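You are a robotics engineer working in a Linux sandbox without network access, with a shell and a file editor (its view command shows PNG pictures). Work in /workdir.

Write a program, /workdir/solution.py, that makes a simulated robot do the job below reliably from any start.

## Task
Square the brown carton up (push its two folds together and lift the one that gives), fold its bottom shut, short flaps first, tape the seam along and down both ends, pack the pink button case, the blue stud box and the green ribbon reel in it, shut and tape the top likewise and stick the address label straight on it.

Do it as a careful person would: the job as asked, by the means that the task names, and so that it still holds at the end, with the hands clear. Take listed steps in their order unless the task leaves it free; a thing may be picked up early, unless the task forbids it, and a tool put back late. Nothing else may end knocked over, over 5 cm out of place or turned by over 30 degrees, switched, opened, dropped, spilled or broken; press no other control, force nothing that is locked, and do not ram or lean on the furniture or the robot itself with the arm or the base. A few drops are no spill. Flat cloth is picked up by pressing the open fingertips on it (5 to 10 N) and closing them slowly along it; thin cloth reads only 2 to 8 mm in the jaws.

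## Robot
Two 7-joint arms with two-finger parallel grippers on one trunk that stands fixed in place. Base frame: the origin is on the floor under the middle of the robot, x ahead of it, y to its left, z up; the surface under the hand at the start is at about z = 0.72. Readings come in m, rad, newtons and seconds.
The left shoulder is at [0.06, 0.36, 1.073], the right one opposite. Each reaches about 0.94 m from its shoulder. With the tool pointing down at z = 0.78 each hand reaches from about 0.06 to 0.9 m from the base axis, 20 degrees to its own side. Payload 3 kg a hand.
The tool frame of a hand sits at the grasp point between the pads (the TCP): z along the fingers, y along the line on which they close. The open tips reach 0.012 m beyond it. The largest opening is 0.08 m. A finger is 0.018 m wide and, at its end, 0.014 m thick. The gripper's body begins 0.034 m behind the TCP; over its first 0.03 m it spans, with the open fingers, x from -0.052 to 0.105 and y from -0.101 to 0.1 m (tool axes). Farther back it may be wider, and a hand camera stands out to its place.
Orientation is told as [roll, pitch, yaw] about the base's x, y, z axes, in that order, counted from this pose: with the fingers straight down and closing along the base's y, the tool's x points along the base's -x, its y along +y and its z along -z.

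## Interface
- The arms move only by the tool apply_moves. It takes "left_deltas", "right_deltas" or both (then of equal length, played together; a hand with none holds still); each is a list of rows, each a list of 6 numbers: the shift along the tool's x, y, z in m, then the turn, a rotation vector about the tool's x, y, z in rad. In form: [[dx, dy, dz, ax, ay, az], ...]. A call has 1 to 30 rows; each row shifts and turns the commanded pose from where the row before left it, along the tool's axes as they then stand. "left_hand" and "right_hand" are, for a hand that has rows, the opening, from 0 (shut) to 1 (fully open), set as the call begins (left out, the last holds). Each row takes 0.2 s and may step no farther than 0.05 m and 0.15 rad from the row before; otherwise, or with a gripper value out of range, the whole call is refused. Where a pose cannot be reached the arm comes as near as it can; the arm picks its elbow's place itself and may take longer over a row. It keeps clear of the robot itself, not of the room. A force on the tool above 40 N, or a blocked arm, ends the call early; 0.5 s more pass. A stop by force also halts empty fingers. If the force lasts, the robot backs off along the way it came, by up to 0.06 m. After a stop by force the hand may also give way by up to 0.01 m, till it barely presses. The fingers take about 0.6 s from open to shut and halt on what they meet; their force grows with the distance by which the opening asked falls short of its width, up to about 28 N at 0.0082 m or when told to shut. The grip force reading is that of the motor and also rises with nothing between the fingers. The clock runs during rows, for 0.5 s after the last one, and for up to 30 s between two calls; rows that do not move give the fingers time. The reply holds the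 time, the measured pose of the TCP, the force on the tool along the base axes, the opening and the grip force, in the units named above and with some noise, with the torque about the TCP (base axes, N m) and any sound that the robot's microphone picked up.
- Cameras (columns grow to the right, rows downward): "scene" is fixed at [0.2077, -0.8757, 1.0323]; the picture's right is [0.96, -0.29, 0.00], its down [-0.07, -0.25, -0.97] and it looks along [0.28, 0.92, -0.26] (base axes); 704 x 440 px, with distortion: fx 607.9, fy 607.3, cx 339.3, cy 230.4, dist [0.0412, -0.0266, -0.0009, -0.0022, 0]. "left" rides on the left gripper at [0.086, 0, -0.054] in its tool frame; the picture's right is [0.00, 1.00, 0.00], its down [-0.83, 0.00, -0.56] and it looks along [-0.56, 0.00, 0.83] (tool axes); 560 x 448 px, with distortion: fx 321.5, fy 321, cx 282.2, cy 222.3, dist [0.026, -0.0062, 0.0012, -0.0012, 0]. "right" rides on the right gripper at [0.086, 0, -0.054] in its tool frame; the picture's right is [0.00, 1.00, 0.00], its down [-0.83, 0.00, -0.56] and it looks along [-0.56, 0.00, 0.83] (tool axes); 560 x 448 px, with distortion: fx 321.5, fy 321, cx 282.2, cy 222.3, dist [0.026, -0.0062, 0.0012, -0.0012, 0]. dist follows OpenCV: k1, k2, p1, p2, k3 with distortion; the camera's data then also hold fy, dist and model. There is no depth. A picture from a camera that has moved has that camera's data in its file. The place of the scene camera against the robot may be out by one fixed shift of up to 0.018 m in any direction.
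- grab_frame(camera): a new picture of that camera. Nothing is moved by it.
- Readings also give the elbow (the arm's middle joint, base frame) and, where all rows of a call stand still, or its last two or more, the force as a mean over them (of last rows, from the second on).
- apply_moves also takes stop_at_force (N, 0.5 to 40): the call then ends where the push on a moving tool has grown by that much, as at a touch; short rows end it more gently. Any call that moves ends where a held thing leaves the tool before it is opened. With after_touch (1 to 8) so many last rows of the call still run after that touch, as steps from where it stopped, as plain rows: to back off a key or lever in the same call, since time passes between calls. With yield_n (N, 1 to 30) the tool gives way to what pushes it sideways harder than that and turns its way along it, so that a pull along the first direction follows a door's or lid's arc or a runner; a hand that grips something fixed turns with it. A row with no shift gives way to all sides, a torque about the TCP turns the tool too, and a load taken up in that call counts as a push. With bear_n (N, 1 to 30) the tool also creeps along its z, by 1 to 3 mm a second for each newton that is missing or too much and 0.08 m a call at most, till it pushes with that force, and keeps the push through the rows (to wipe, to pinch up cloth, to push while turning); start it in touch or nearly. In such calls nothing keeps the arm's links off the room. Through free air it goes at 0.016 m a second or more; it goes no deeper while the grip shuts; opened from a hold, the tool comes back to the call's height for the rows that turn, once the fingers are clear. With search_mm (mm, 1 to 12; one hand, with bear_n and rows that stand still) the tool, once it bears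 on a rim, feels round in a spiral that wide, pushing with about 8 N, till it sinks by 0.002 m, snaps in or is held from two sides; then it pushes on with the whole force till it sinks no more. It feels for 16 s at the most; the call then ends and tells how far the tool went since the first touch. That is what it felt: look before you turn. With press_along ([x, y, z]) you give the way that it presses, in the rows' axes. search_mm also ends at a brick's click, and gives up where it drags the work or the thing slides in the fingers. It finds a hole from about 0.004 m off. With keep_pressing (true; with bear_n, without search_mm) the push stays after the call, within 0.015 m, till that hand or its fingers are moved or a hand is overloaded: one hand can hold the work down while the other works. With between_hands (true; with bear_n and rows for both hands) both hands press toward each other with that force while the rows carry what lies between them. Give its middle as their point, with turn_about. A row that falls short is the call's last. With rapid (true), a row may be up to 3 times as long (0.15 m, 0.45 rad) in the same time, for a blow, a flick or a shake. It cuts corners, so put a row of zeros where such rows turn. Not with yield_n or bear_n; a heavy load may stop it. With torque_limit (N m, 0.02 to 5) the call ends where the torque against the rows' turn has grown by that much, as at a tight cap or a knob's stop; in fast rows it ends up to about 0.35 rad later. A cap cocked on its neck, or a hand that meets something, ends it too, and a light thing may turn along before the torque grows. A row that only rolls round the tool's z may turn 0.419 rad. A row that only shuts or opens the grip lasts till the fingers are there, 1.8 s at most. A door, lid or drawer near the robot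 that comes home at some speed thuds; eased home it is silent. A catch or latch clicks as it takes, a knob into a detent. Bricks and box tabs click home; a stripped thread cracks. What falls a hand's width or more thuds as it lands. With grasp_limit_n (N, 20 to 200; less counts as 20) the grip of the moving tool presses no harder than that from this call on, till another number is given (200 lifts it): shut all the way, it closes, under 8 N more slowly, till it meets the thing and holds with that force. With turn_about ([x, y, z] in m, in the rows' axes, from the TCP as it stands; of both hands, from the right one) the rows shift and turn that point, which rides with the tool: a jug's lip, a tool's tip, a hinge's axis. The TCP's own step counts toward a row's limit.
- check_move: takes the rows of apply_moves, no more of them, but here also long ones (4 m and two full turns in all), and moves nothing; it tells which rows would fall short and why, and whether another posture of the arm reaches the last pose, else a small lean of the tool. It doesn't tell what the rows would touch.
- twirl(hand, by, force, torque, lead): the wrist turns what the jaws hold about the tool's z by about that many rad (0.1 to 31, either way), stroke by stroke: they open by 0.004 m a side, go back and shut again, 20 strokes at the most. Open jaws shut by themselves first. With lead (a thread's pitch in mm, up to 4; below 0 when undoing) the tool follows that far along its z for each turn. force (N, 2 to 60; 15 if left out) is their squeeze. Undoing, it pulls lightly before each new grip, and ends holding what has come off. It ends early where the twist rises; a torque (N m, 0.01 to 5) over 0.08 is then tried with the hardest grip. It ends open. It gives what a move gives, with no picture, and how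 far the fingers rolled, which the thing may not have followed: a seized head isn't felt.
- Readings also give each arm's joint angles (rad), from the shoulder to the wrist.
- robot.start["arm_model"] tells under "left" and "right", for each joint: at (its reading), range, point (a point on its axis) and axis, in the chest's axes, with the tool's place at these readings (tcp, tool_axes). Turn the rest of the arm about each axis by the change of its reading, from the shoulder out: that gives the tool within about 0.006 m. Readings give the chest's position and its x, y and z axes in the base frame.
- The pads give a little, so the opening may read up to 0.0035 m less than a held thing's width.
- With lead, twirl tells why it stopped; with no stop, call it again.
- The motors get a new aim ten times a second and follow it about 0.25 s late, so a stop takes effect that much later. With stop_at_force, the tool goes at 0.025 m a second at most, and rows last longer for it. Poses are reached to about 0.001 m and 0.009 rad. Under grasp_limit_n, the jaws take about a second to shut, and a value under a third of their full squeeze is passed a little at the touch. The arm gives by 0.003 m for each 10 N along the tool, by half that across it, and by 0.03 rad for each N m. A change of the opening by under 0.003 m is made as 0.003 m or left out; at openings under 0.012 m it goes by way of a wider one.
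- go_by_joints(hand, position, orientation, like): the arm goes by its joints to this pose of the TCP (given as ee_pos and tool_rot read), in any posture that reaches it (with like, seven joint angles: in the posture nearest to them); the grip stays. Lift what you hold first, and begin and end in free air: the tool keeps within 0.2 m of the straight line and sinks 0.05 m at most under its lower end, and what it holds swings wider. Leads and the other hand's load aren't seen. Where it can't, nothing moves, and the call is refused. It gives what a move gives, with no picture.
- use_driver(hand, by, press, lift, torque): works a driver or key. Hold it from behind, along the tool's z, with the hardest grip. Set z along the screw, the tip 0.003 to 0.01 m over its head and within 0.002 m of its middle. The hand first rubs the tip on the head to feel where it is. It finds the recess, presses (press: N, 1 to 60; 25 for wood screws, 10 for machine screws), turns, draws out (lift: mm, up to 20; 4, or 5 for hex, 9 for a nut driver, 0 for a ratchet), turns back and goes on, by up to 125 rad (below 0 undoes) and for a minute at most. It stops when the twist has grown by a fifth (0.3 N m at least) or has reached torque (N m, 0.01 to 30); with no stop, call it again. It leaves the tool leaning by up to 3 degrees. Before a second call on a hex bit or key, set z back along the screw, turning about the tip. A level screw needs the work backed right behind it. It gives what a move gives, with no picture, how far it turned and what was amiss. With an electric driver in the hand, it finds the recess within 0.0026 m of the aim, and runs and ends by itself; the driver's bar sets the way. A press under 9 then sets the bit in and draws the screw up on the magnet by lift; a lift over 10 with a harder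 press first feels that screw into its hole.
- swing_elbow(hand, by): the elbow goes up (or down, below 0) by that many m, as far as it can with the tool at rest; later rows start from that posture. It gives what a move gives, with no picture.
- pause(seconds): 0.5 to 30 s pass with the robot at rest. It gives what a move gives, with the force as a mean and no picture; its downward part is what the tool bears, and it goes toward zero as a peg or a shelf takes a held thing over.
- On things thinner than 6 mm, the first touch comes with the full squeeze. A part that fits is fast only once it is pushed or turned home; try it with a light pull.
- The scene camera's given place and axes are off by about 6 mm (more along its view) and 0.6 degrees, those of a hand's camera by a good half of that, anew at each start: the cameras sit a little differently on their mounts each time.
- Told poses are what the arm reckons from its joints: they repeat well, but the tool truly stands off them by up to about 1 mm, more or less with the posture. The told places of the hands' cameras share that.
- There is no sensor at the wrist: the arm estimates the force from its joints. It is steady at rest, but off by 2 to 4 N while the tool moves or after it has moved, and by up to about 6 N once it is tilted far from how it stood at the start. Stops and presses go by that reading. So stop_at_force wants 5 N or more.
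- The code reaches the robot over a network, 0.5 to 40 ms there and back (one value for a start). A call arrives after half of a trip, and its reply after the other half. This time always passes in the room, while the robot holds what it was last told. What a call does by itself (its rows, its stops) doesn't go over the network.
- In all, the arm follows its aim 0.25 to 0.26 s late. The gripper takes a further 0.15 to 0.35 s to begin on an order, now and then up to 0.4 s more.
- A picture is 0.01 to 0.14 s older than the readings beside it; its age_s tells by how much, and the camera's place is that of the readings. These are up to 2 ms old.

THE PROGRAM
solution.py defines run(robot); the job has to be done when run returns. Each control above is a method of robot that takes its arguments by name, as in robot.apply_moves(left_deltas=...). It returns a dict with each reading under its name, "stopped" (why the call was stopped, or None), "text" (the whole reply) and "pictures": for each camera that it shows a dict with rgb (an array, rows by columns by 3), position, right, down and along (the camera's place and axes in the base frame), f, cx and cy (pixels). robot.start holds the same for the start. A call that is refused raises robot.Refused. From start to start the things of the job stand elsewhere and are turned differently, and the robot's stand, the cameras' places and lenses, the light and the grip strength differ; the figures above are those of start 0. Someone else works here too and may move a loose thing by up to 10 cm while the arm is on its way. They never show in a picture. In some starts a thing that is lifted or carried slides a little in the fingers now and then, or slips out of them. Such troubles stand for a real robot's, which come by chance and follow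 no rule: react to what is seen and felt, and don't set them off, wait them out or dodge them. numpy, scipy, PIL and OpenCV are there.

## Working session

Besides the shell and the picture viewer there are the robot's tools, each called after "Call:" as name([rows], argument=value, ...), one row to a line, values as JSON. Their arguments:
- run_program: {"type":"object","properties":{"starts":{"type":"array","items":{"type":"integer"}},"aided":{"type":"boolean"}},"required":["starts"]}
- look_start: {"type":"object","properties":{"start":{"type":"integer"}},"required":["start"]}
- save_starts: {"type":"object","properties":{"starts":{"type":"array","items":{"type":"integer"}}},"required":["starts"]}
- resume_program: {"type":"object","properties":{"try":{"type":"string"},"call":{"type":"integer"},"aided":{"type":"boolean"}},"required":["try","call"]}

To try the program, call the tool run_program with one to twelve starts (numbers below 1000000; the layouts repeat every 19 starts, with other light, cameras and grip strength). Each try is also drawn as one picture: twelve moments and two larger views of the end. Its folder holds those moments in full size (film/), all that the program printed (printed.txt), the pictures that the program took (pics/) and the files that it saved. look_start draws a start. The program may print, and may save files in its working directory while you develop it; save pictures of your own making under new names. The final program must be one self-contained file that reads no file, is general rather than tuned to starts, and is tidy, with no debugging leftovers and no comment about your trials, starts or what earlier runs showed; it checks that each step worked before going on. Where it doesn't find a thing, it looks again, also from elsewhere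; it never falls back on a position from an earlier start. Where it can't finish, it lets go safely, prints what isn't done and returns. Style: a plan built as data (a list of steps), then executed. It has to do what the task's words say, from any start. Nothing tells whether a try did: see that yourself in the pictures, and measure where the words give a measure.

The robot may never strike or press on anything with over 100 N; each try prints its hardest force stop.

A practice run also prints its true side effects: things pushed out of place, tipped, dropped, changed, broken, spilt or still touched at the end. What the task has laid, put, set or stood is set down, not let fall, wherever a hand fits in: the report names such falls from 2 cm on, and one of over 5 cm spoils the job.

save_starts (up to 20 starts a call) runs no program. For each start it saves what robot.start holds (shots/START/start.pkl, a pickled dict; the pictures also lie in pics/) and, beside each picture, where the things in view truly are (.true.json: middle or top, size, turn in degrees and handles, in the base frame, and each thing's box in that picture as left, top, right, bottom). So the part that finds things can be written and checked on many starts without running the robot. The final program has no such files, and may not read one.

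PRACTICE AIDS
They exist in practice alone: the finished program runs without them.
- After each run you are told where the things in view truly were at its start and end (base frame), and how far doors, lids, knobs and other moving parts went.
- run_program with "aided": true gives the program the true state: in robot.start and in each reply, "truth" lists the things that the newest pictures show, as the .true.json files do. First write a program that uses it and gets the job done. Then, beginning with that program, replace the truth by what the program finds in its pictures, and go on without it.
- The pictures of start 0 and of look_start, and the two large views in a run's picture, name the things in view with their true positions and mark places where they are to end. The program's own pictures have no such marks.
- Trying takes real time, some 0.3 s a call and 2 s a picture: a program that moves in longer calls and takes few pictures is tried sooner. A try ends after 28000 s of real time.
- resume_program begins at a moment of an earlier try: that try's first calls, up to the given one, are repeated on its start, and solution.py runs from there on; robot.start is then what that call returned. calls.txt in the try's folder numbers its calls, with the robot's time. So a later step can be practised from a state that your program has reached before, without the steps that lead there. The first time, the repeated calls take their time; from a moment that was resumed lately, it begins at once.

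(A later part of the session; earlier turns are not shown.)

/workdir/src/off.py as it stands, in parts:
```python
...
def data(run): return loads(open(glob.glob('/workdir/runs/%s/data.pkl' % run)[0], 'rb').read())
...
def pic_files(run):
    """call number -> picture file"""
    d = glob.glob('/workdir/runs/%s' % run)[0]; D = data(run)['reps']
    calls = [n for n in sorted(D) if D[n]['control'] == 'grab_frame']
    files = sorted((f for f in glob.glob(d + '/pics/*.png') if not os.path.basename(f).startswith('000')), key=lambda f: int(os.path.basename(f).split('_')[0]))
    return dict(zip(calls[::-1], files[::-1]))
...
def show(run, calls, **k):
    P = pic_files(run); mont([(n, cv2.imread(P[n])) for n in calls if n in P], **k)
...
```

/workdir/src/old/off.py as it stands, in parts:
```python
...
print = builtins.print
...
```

```bash
cd /workdir; cat src/x_aided.py src/y_log.py src/off.py src/mk.sh src/lg.sh; cat /tmp/t.py; cat /tmp/sub.py
```

```text
# ======================= aided eyes
def t_frame(t, z, a=0): return place(*t['centre'][:2], z, t['yaw'] + a)
def nearest_turn(frame, guess, period):
    k = round(((yaw_of(guess) - yaw_of(frame) + 180) % 360 - 180) / period); return frame @ turn(Z, k * period)
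def t_walls(T):
    pts = {}
    for w in ('front', 'back', 'left', 'right'):
        t = T.get('brown carton' if w == 'front' else 'brown carton %s wall' % w)
        if t: pts[w] = vec(*t['centre'])
    return pts
def t_standing(T, guess):
    pts = []
    for w, p in t_walls(T).items(): pts.append((w, p[:2]))
    for n, t in T.items():
        if n.startswith('brown') and n.endswith('flap'): pts.append((n.split()[2], vec(*t['pivot'][:2])))
    if len({w for w, _ in pts}) < 2: return None
    best = None
    for s in (1, -1):
        loc = np.array([dict(front=(0.0717, 0), back=(-0.0717, 0), left=(0, s * 0.1067), right=(0, -s * 0.1067))[w] for w, _ in pts]); P = np.array([p for _, p in pts])
        a, b = (loc - loc.mean(0)) @ (1, 1j), (P - P.mean(0)) @ (1, 1j); r = (b * a.conj()).sum(); r /= abs(r)
        c = P.mean(0) @ (1, 1j) - r * (loc.mean(0) @ (1, 1j)); e = np.abs(b - r * a).max()
        if best is None or e < best[0]: best = (e, place(c.real, c.imag, TABLE, math.degrees(np.angle(r))))
    frame = nearest_turn(best[1], guess.frame, 180); ang = flap_angles(guess)
    for n, t in T.items():
        if n.startswith('brown') and n.endswith(('top' if guess.rim == UPRIGHT else 'bottom') + ' flap'):
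            p = carry(np.linalg.inv(frame), t['pivot']); ang[round(math.degrees(math.atan2(p[1], p[0])) / 90) * 90 % 360] = t['now']
    return Standing(frame, guess.rim, vec(ang[90], ang[270]), vec(ang[0], ang[180]))
def t_state(name, T, guess):
    if name == 'carton': return t_standing(T, guess)
    key = {'tape gun': 'red tape gun', 'label': 'address label'}.get(name, 'brown carton' if 'carton' in name else name)
    if key not in T: return None
    t = T[key]
    if name == 'tape gun': return t_frame(t, 0.749) @ shift(0.1415, -0.0505)
    if name == 'label': return t_frame(t, 0.795, 90)
    if name in GOODS: return nearest_turn(t_frame(t, TABLE + GOODS[name][2]), np.eye(4) if guess is None else guess, 1 if name == REEL else 180)
    f = t_frame(t, TABLE, 90)
    if name == 'flat carton': return f
    f = nearest_turn(f, guess, 180)
    if name == 'squared carton':
        back = T.get('brown carton back wall')
        if back is None or back['centre'][2] < TABLE + 0.12: return None
        return f
    return f @ shift(-0.0346) if t['tilt'] % 180 < 10 or t['tilt'] > 170 else None
class Eyes:
    def __init__(self, rig): self.rig = rig
    def survey(self):
        rig = self.rig
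        views = {"left": [((0.47, 0.08, TABLE), 0.46, 12, 0), ((0.52, 0.0, TABLE), 0.42, 25, -85), ((0.72, -0.15, 0.8), 0.45, 50, -35)],
                 "right": [((0.47, -0.42, TABLE), 0.46, 12, 0), ((0.52, -0.2, TABLE), 0.42, 25, 85), ((0.72, -0.25, 0.8), 0.45, 50, 15)]}
        rig.obstacles['unknown'] = [Box(shift(0.7, 0, 0.6), vec(0.5, 1.2, 0.25)), Box(shift(0.94, -0.5, 0.8), vec(0.2, 0.7, 0.2))]; T = {}
        for hand in views:
            for target, distance, tilt, heading in views[hand]:
                rig.perform(look_motions(target, distance, [{hand: (tilt, heading)}])); T.update(rig.picture(hand)['truth'])
        del rig.obstacles['unknown']; T = min(pickle.load(open('/workdir/src/truth19.pkl', 'rb')).values(), key=lambda t: np.abs(vec(*t['address label']['centre']) - T['address label']['centre']).sum()) | T; L = T['leaflet']['centre']; Dev.L = L
        rig.obstacles['table'] = [Box(shift(L[0] - 0.2, L[1] - 0.6, 0.62), vec(0.29, 1.01, 0.1))]
        rig.obstacles['leaflet'] = [Box(shift(L[0], L[1], 0.853) @ turn(Y, 36) @ shift(0.02), vec(0.022, 0.21, 0.165))]
        rig.obstacles['clutter'] = [Box(shift(L[0] + x, L[1] + y, 0.72), vec(0.022, 0.022, 0.11)) for x, y in ((-0.161, -0.408), (-0.241, -0.45), (-0.161, -0.493))]
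        return {n: t_state(n, T, None) for n in ('flat carton', 'tape gun', 'label', *GOODS)}
    def find(self, name, pictures, guess):
        T = {}
        for p in pictures: T.update(p['truth'])
        s = t_state(name, T, guess); Dev.looks.append(('find', name, [p['n'] for p in pictures], guess, s))
        if s is not None:
            d = np.linalg.inv(frame_of(guess)) @ frame_of(s)
            print('   see', Dev.n, name, 'off', fm(d[:2, 3] * 1000, 0), '%.1f' % yaw_of(d), (fm(s.short, 0) + ' / ' + fm(s.long, 0)) if name == 'carton' else '', [t['now'] for n, t in T.items() if n.endswith('wall')] if 'carton' in name else '')
        return s
    def confirms(self, name, pictures, guess):
        T = {}
        for p in pictures: T.update(p['truth'])
        s = t_state(name, T, guess); Dev.looks.append(('confirm', name, [p['n'] for p in pictures], guess, s))
        if s is None: print('   confirm: unseen', name); return True
        if apart(frame_of(s), frame_of(guess)) > 0.006: print('   MOVED', Dev.n, name, fm(difference(frame_of(guess), frame_of(s)))); return False
        return True
    def gun_grip(self, pictures, guess):
        t = pictures[0]['truth']['red tape gun']; g = np.linalg.inv(t_frame(t, t['centre'][2]) @ shift(0.1415, -0.0505)) @ self.rig.measured('right')
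        print('   grip', Dev.n, fm(difference(guess, g), 4), t['tilt']); Dev.looks.append(('grip', 'tape gun', [p['n'] for p in pictures], guess, g))
        return guess


# ======================= development harness
import pickle, glob, re, time, builtins, traceback, io
np.set_printoptions(precision=4, suppress=True, linewidth=160)
_LOG = open("log.txt", "w")
def print(*a):
    _LOG.write(" ".join(str(x) for x in a) + "\n"); _LOG.flush()
def fm(v, k=3): return ' '.join('%.*f' % (k, x) for x in np.ravel(v))
class Dev:
    n = 0; loud = False; reps = {}; looks = []; truths = {}; last = {}; L = None; spent = {}
_call, _move, _prepare, _travel, _picture = Rig.call, Rig.move, Rig.prepare, Rig.travel, Rig.picture
def call(self, control, **a):
    t0 = time.time()
    try: rep = _call(self, control, **a); Dev.spent[control] = Dev.spent.get(control, 0) + time.time() - t0
    except Trouble as e: print('   REFUSED', Dev.n, str(e)[18:70], a.get('hand'), a.get('like') and fm(a['like'], 2)); raise
    Dev.n += 1
    Dev.reps[Dev.n] = {k: v for k, v in self.reading.items() if k not in ('pictures', 'arm_model', 'text', 'truth')} | dict(control=control, aim=dict(self.aim))
    if control == 'grab_frame':
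        T = {t['name']: t for t in rep.get('truth', []) or []}; Dev.truths[Dev.n] = T
        for p in rep['pictures'].values(): p['truth'] = T; p['n'] = Dev.n
        for n, t in T.items():
            if 'centre' in t and 'now' not in t:
                o = Dev.last.get(n)
                if o and np.abs(vec(*t['centre']) - o['centre']).max() > 0.004 and ('carton' not in n) and n != 'rubber pad' and not any(len(l) for l in self.load.values()): print('   (%d %s %s %s -> %s %s t%s)' % (Dev.n, n, fm(o['centre']), o['yaw'], fm(t['centre']), t['yaw'], t['tilt']))
                Dev.last[n] = t
    extra = [l for l in rep['text'].split('\n') if l and 'so far' not in l and not re.match(r'(t|left_|right_|chest|left joints|right joints|truth)[^:]*: [-\[\d]', l) and not l.startswith(('stopped', 'taken', 'heard'))]
    if rep.get('stopped') and 'stop_at_force' not in a: print('   STOP', Dev.n, rep['stopped'][:200])
    if control != 'grab_frame' and extra: print('   TEXT', Dev.n, [l[:150] for l in extra])
    heard = [s for s in str(rep.get('heard', '')).replace(' ', '').split(',') if s and s != 'rip']
    if heard: print('   heard', Dev.n, heard)
    return rep
def move(self, paths, *a, **k):
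    n = max(map(len, paths.values()))
    if Dev.loud and PEEK and n > 1 and k.get('step', a[1] if len(a) > 1 else 1) < 0.015:
        for i in range(n): move(self, {h: p[min(i, len(p) - 1):][:1] for h, p in paths.items()}, *a, **k)
        return
    r = _move(self, paths, *a, **k)
    for h in paths:
        e = (self.measured(h) - self.aim[h])[:3, 3] * 1000
        if Dev.loud or np.linalg.norm(e) > 9 or np.linalg.norm(self.force(h)) > 25:
            print(f"   [{Dev.n}] {h[0]} p={fm(self.measured(h)[:3,3])} e={fm(e,1)} F={fm(self.force(h),1)} g={self.gap(h)}" + (f" q={fm(self.joints(h),2)}" if joint_margin(self.joints(h)) < 0.1 else ''))
    if Dev.loud and PEEK and k.get('step', a[1] if len(a) > 1 else 1) < 0.015:
        T = self.picture(PEEK)['truth']; w = [t['now'] if 'back' not in n else 180 - t['now'] for n, t in T.items() if n.endswith('wall')]; c = T.get('brown carton')
        print('      wall', w[:1], c and (fm(c['centre']), c['yaw'], c['tilt']), [fm(t['centre']) for n, t in T.items() if n.endswith('back wall')])
    return r
_choose = Rig.choose
def choose(self, *a, **k):
    r = _choose(self, *a, **k); Dev.room = r[0]; return r
def prepare(self, *a, **k):
    try: return _prepare(self, *a, **k)
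    finally:
        if Dev.room < 0.012 or Dev.loud: print('   room', Dev.n, '%.0f' % (1000 * Dev.room))
def travel(self, hand, route):
    _travel(self, hand, route); d = np.abs(self.joints(hand) - route[-1]).max()
    if d > 0.2: print('   travel', Dev.n, hand, len(route), 'off %.2f' % d)
Rig.call, Rig.move, Rig.prepare, Rig.travel, Rig.choose = call, move, prepare, travel, choose
class _P(pickle.Pickler):
    def persistent_id(self, o):
        if isinstance(o, tuple) and hasattr(o, '_fields'): return (type(o).__name__, tuple(o))
        if isinstance(o, Rig): return ('rig', ())
class _U(pickle.Unpickler):
    def persistent_load(self, i): return Dev.rig if i[0] == 'rig' else globals()[i[0]](*i[1])
def dumps(o): f = io.BytesIO(); _P(f).dump(o); return f.getvalue()
def loads(b): return _U(io.BytesIO(b)).load()
def snapshot(job, index):
    return dumps(dict(index=index, job={k: v for k, v in vars(job).items() if k not in ('rig', 'eyes')}, eyes={k: v for k, v in vars(job.eyes).items() if k != 'rig'},
                      rig={k: getattr(job.rig, k) for k in ('aim', 'load', 'obstacles')}))
def run(robot):
    job = Job(robot); Dev.rig = job.rig; states = {}; first = 0; t0 = time.time()
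    if RESUME:
        here = robot.start['t']
        for f in sorted(glob.glob('/workdir/runs/%s*/states.pkl' % RESUME)):
            old = pickle.load(open(f, 'rb'))
            for n, (t, b) in old.items():
                if abs(t - here) < 0.3 and np.abs(loads(b)['rig']['aim']['left'][:3, 3] - robot.start['left_ee_pos']).max() < 0.02:
                    s = loads(b); first = s['index']; Dev.n = n; vars(job).update(s['job']); vars(job.eyes).update(s['eyes']); vars(job.rig).update(s['rig']); states = {k: v for k, v in old.items() if k < n}
        print('resumed', Dev.n, first)
    def logged(index, step):
        def action(job, *a):
            print('== %d @%d t=%.0f (%.0fs) %s' % (index, Dev.n, job.rig.reading['t'], time.time() - t0, step.title))
            if Dev.step != index: states[Dev.n] = (job.rig.reading['t'], snapshot(job, index)); pickle.dump(states, open('states.pkl', 'wb'))
            Dev.step = index; Dev.loud = index in LOUD
            if index >= STOP: raise SystemExit
            r = step.action(job, *a)
            if index == 0: print('   places', ' | '.join('%s %.0f' % (fm(f[:2, 3]), yaw_of(f)) for f in job.places))
            if SCENE: job.rig.picture('scene')
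            return r
        return step._replace(action=action)
    Dev.step = None
    try:
        if 'experiment' in globals(): experiment(job)
        else: execute(job, [logged(i, s) for i, s in enumerate(PLAN)][first:])
    except SystemExit: pass
    except Exception: print(traceback.format_exc())
    finally:
        print('== end @%d t=%.0f (%.0fs) cpu %.0f' % (Dev.n, job.rig.reading['t'], time.time() - t0, time.process_time()), {k: round(v) for k, v in Dev.spent.items()})
        open('data.pkl', 'wb').write(dumps(dict(reps=Dev.reps, looks=Dev.looks, truths=Dev.truths)))
"""offline helpers: exec(open('/workdir/src/off.py').read())"""
import os, sys, builtins, pickle, glob, time
os.makedirs('/tmp/off', exist_ok=True); os.chdir('/tmp/off')
for f in sorted(glob.glob('/workdir/src/[a-w]_*.py')): exec(compile(open(f).read(), f, 'exec'))
np.set_printoptions(precision=4, suppress=True, linewidth=160)
def fm(v, k=3): return ' '.join('%.*f' % (k, x) for x in np.ravel(v))
class Fake:
    class Refused(Exception): pass
    def __init__(s, start): s.start = start
def rig_at(run, n):
    d = glob.glob('/workdir/runs/%s*' % run)[0]
    return Rig(Fake(pickle.load(open(d + '/reps.pkl', 'rb'))[n]))
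TRUTH = pickle.load(open('/workdir/src/truth19.pkl', 'rb'))
def truth_room(rig, L):
    rig.obstacles['table'] = [Box(shift(L[0] - 0.2, L[1] - 0.6, 0.62), vec(0.29, 1.01, 0.1))]
    rig.obstacles['leaflet'] = [Box(shift(L[0], L[1], 0.853) @ turn(Y, 36) @ shift(0.02), vec(0.022, 0.21, 0.165))]
    rig.obstacles['clutter'] = [Box(shift(L[0] + x, L[1] + y, 0.72), vec(0.022, 0.022, 0.11)) for x, y in ((-0.161, -0.408), (-0.241, -0.45), (-0.161, -0.493))]
def true_frames(T):
    F = lambda n, z, a=0: place(*T[n]['centre'][:2], z, T[n]['yaw'] + a)
    out = {n: F(n, 0.72 + h[2]) for n, h in GOODS.items() if n in T}
    if 'red tape gun' in T: out['gun'] = F('red tape gun', 0.749) @ shift(0.1415, -0.0505)
    if 'address label' in T: out['label'] = F('address label', 0.795, 90)
    if 'brown carton' in T: out['flat'] = F('brown carton', 0.72, 90)
    return out
def fake_rig(st):
    rig = rig_at('078', 520); T = TRUTH[st]
    for h in HANDS: rig.reading[h + '_joint angles'] = list(REST); rig.aim[h] = tool_pose(h, REST); rig.reading[h + '_finger_gap'] = 0.08
    rig.L = T['leaflet']['centre']; truth_room(rig, rig.L); rig.F = true_frames(T)
    rig.obstacles['gun'] = gun_boxes(rig.F['gun']); rig.obstacles['feeder'] = feeder_boxes(rig.F['label'])
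    return rig
def explain(rig, motion, keep=()):
    if motion is None: return 'unreachable'
    room, goals = rig.rate(motion, keep); work = motion.work; paths = paths_of(motion.legs)
    if goals is None: return 'unreachable'
    steps = subdivide({h: p[0] for h, p in paths.items()}, paths, 0.03, 0.14); out = []; B = {}
    for h in paths:
        on = subdivide({h: paths[h][-1]}, {h: motion.onward.get(h, paths[h][-1:])}, 0.03, 0.14)[h]
        q = follow(h, goals.get(h, rig.joints(h)), steps[h] + on)[0]; b = rig.balls(h, q, rig.widest(h, motion)); n = len(b); B[h] = b[:len(steps[h]) + 1]
        for name, boxes in rig.obstacles.items():
            hi = WRIST_BALLS if name in work else ARM_BALLS + len(HAND_BALLS) if (name == 'table' and work) else b.shape[1]
            g = box_gap(b[:, BASE_BALLS:hi, None], boxes); k = np.unravel_index(g.argmin(), g.shape); out.append((g.min(), '%s:%s b%d @%d%%' % (h[0], name, k[1] + BASE_BALLS, 100 * k[0] / n)))
        g = own_gap(b); out.append((g.min(), '%s:own @%d%%' % (h[0], 100 * g.argmin() / n)))
        mg = joint_margin(q).min(); sw = np.abs(np.diff(q, axis=0)).max(); extra = locals().get('extra', '') + (' [%s m%.2f s%.1f]' % (h[0], mg, sw) if mg < 0.1 or sw > 0.5 else '')
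    if len(paths) == 2: g = ball_gap(B['left'], B['right']) - ARMS_APART; out.append((g.min(), 'arms @%d%%' % (100 * g.argmin() / len(g))))
    return '; '.join('%d %s' % (1000 * g, t) for g, t in sorted(out)[:2]) + extra
def ev(rig, boxes, motions, gun=False, **k):
    rig.obstacles['carton'] = boxes; g = rig.obstacles['gun']
    if gun: rig.load['right'] = held(GUN_BALLS, GUN_GRIP); del rig.obstacles['gun']; rig.reading['right_finger_gap'] = 0.022
    r, q, m = rig.choose(motions, **k); rig.last = (m, explain(rig, m) if getattr(rig, 'loud', 0) else '')
    rig.load['right'] = NOTHING; rig.obstacles['gun'] = g; rig.reading['right_finger_gap'] = 0.08
    return r
def sv(rig, c, f, *a, **k): return ev(rig, standing_boxes(c), f(c, *a), **k)
def grid(title, xs, ys, fs):
    print(title, '  cols y =', fm(ys, 2))
    for x in xs: print('  x=%.2f ' % x + ' | '.join(' '.join(('%3d' % max(-99, 1000 * r) if r > -0.9 else '  .') for r in (f(x, y) for y in ys)) for f in fs), flush=True)
class _U(pickle.Unpickler):
    def persistent_load(self, i): return None if i[0] == 'rig' else globals()[i[0]](*i[1])
import io
def loads(b): return _U(io.BytesIO(b)).load()
def data(run): return loads(open(glob.glob('/workdir/runs/%s/data.pkl' % run)[0], 'rb').read())
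def job_at(run, n):
    s = loads(pickle.load(open(glob.glob('/workdir/runs/%s/states.pkl' % run)[0], 'rb'))[n][1])
    job = Job.__new__(Job); job.rig = Rig(Fake(data(run)['reps'][n])); vars(job).update(s['job']); vars(job.rig).update(s['rig']); return job
def trace(run, a, b, hands=HANDS, frame=None):
    D = data(run)['reps']
    for n in range(a, b + 1):
        r = D[n]
        if r['control'] == 'grab_frame': continue
        for h in hands:
            aim = D[n + 1]['aim'][h] if n + 1 in D else r['aim'][h]; p = vec(*r[h + '_ee_pos'])
            print(n, r['control'][:5], 't=%.1f' % r['t'], h[0], 'p', fm(p, 4), 'e', fm((p - aim[:3, 3]) * 1000, 1), 'F', fm(r[h + '_wrist_force'], 1), 'g', r[h + '_finger_gap'], 'q', fm(r[h + '_joint angles'], 2) if joint_margin(vec(*r[h + '_joint angles'])) < 0.15 else '')
def pic_files(run):
    """call number -> picture file"""
    d = glob.glob('/workdir/runs/%s' % run)[0]; D = data(run)['reps']
    calls = [n for n in sorted(D) if D[n]['control'] == 'grab_frame']
    files = sorted((f for f in glob.glob(d + '/pics/*.png') if not os.path.basename(f).startswith('000')), key=lambda f: int(os.path.basename(f).split('_')[0]))
    return dict(zip(calls[::-1], files[::-1]))
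def mont(items, cols=3, scale=0.7, out='/tmp/m.png'):
    ims = []
    for it in items:
        label, im = it if isinstance(it, tuple) else (os.path.basename(it), cv2.imread(it))
        im = cv2.resize(im, None, fx=scale, fy=scale, interpolation=cv2.INTER_AREA if scale < 1 else cv2.INTER_CUBIC); cv2.putText(im, str(label), (4, 14), 0, 0.5, (0, 255, 255), 1); ims.append(im)
    h, w = max(i.shape[0] for i in ims), max(i.shape[1] for i in ims); M = np.zeros((h * math.ceil(len(ims) / cols), w * cols, 3), np.uint8)
    for k, im in enumerate(ims): M[k // cols * h:k // cols * h + im.shape[0], k % cols * w:k % cols * w + im.shape[1]] = im
    cv2.imwrite(out, M)
def show(run, calls, **k):
    P = pic_files(run); mont([(n, cv2.imread(P[n])) for n in calls if n in P], **k)
import json
def load_pic(f):
    c = json.load(open(f[:-3] + 'json')); c['rgb'] = cv2.imread(f)[..., ::-1].copy(); c['file'] = f; c['hand'] = f[:-4].split('_')[-1]; return c
def survey_pics(st):
    d = glob.glob('/workdir/runs/07[01]_start%d' % st)[0]
    return [load_pic(f) for f in sorted(glob.glob(d + '/pics/*.png')) if not os.path.basename(f).startswith('000')]
# mk.sh aided|real [RESUME='082' LOUD=(3,) STOP=9 SCENE=1]
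cd /workdir/src; mode=$1; shift
{ cat [a-w]_*.py; [ $mode = aided ] && cat x_aided.py; echo; echo "RESUME=None; LOUD=(); STOP=99; SCENE=0; PEEK=None"; for a in "$@"; do echo "$a"; done; cat y_log.py; } > ../solution.py; python3 -m py_compile ../solution.py
# lg.sh [run no] [start]: logs of the last (or given) run
cd /workdir/runs; n=${1:-$(ls | tail -1 | cut -c1-3)}
for d in ${n}_start${2:-*}; do echo "--- $d"; cut -c1-${W:-200} $d/log.txt; done
exec(open('/workdir/src/off.py').read())
for st in (range(int(sys.argv[1]),19,2) if len(sys.argv)<3 else map(int,sys.argv[1:])):
    rig=fake_rig(st); L=np.array(rig.L[:2]); t=time.time(); P=Planner(rig); rooms=[]
    def bp(c,m,tr,f=P.best_place):
        fr,sw=f(c,m,tr); rooms.append(min(m(fr),*(P.attempt(x)[0] for x in tr(fr)))); return fr,sw
    P.best_place=bp
    try: pl,swept=P.places(rig.F['flat'],rig.F['gun'],rig.F['label'])
    except Trouble as e: print(st,e,rooms); continue
    t1=time.time()-t; out=[]
    job=Job.__new__(Job); job.rig=rig; job.where={}; job.places,job.swept=pl,swept
    for n in GOODS: job.note(n,rig.F[n])
    job.note('flat carton',rig.F['flat'])
    def act(name,motions):
        r,_,m=rig.choose(motions(job.where[name])); e=list(m.legs[-1].poses[-1].values())[0]
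        out.append('%s %s->%s %s %d'%(name[:4],fm(job.where[name][:2,3]-L,2),fm(e[:2,3]-L,2),m.note or 'slide',1000*r)); return m
    job.act=act
    try: job.make_room()
    except Trouble as e: out.append(str(e))
    out.append(fm([1000*job.access(n) for n in GOODS],0))
    print(st,fm(L,2),'%.0fs %.0fs'%(t1,time.time()-t),'|',' | '.join('%s %d'%(fm(f[:2,3]-L,2),round(yaw_of(f))) for f in pl),'' if pl.flat is rig.F['flat'] else 'drag',fm(vec(*rooms)*1000,0),out,flush=True)
def sub(f, a, b, n=1):
    f = '/workdir/src/' + f; s = open(f).read(); assert s.count(a) == n, (f, a, s.count(a)); open(f, 'w').write(s.replace(a, b))
def between(f, a, b, new):
    f = '/workdir/src/' + f; s = open(f).read(); i = s.index(a); j = s.index(b, i + 1) if b else len(s); open(f, 'w').write(s[:i] + new + s[j:])
```

```bash
cd /workdir; cat > /tmp/v.py <<'E'
exec(open('/workdir/src/off.py').read())
D=data('087_start1')
for l in D['looks']: print(l[0],l[1],l[2], end='; ')
P=pic_files('087_start1'); ks=sorted(P); show('087_start1',ks[:12],cols=4,scale=0.7)
E
python3 /tmp/v.py
```

```text
confirm green ribbon reel [30]; find flat carton [43, 44]; confirm flat carton [49, 50]; find flat carton [58, 59]; confirm flat carton [65, 66]; find squared carton [86, 87]; confirm squared carton [94, 95]; find carton [112, 113]; confirm carton [118, 119]; find carton [127, 128]; confirm carton [134, 135]; find carton [144, 145]; find tape gun [150]; confirm tape gun [153]; grip tape gun [158]; find carton [209, 210]; confirm carton [218, 219]; find carton [246, 247]; confirm carton [256, 257]; find lying carton [267, 268]; confirm lying carton [277]; find carton [290, 291]; confirm carton [297, 298]; find carton [308, 309]; confirm pink button case [315]; find carton [332, 333]; confirm blue stud box [338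]; find carton [355, 356]; confirm green ribbon reel [361]; find carton [379, 380]; confirm carton [387, 388]; find carton [395, 396]; confirm carton [403, 404]; find carton [414, 415]; find tape gun [421]; confirm tape gun [424]; grip tape gun [429]; find carton [480, 481]; find label [487]; confirm label [493]; find carton [512, 513]; find carton [524, 525]; 
```

View /tmp/m.png

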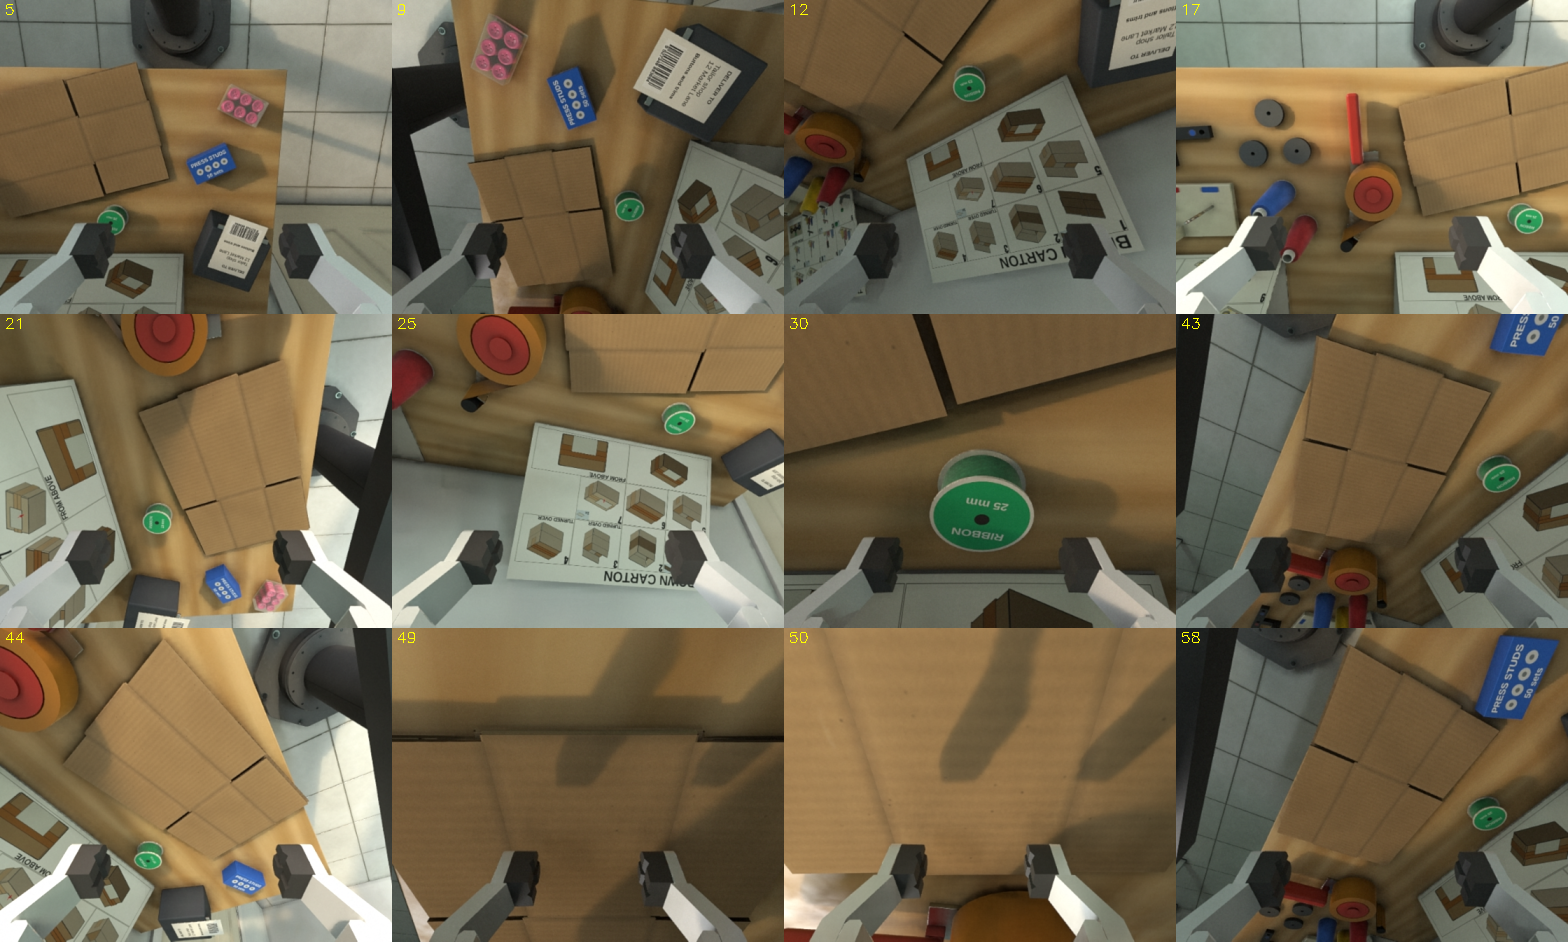

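```bash
cd /workdir; cat > /tmp/v.py <<'E'
exec(open('/workdir/src/off.py').read())
show('087_start1',[65,66,86,87,94,95,112,113,118,119,127,128,134,135,144,145],cols=4,scale=0.7)
show('087_start1',[150,153,158,209,210,218,256,257,267,268,277,290,291,297,308,309],cols=4,scale=0.7,out='/tmp/m2.png')
show('087_start1',[315,332,338,355,361,379,380,387,395,403,414,480,487,493,512,525],cols=4,scale=0.7,out='/tmp/m3.png')
E
python3 /tmp/v.py
```

```text
(no output)
```

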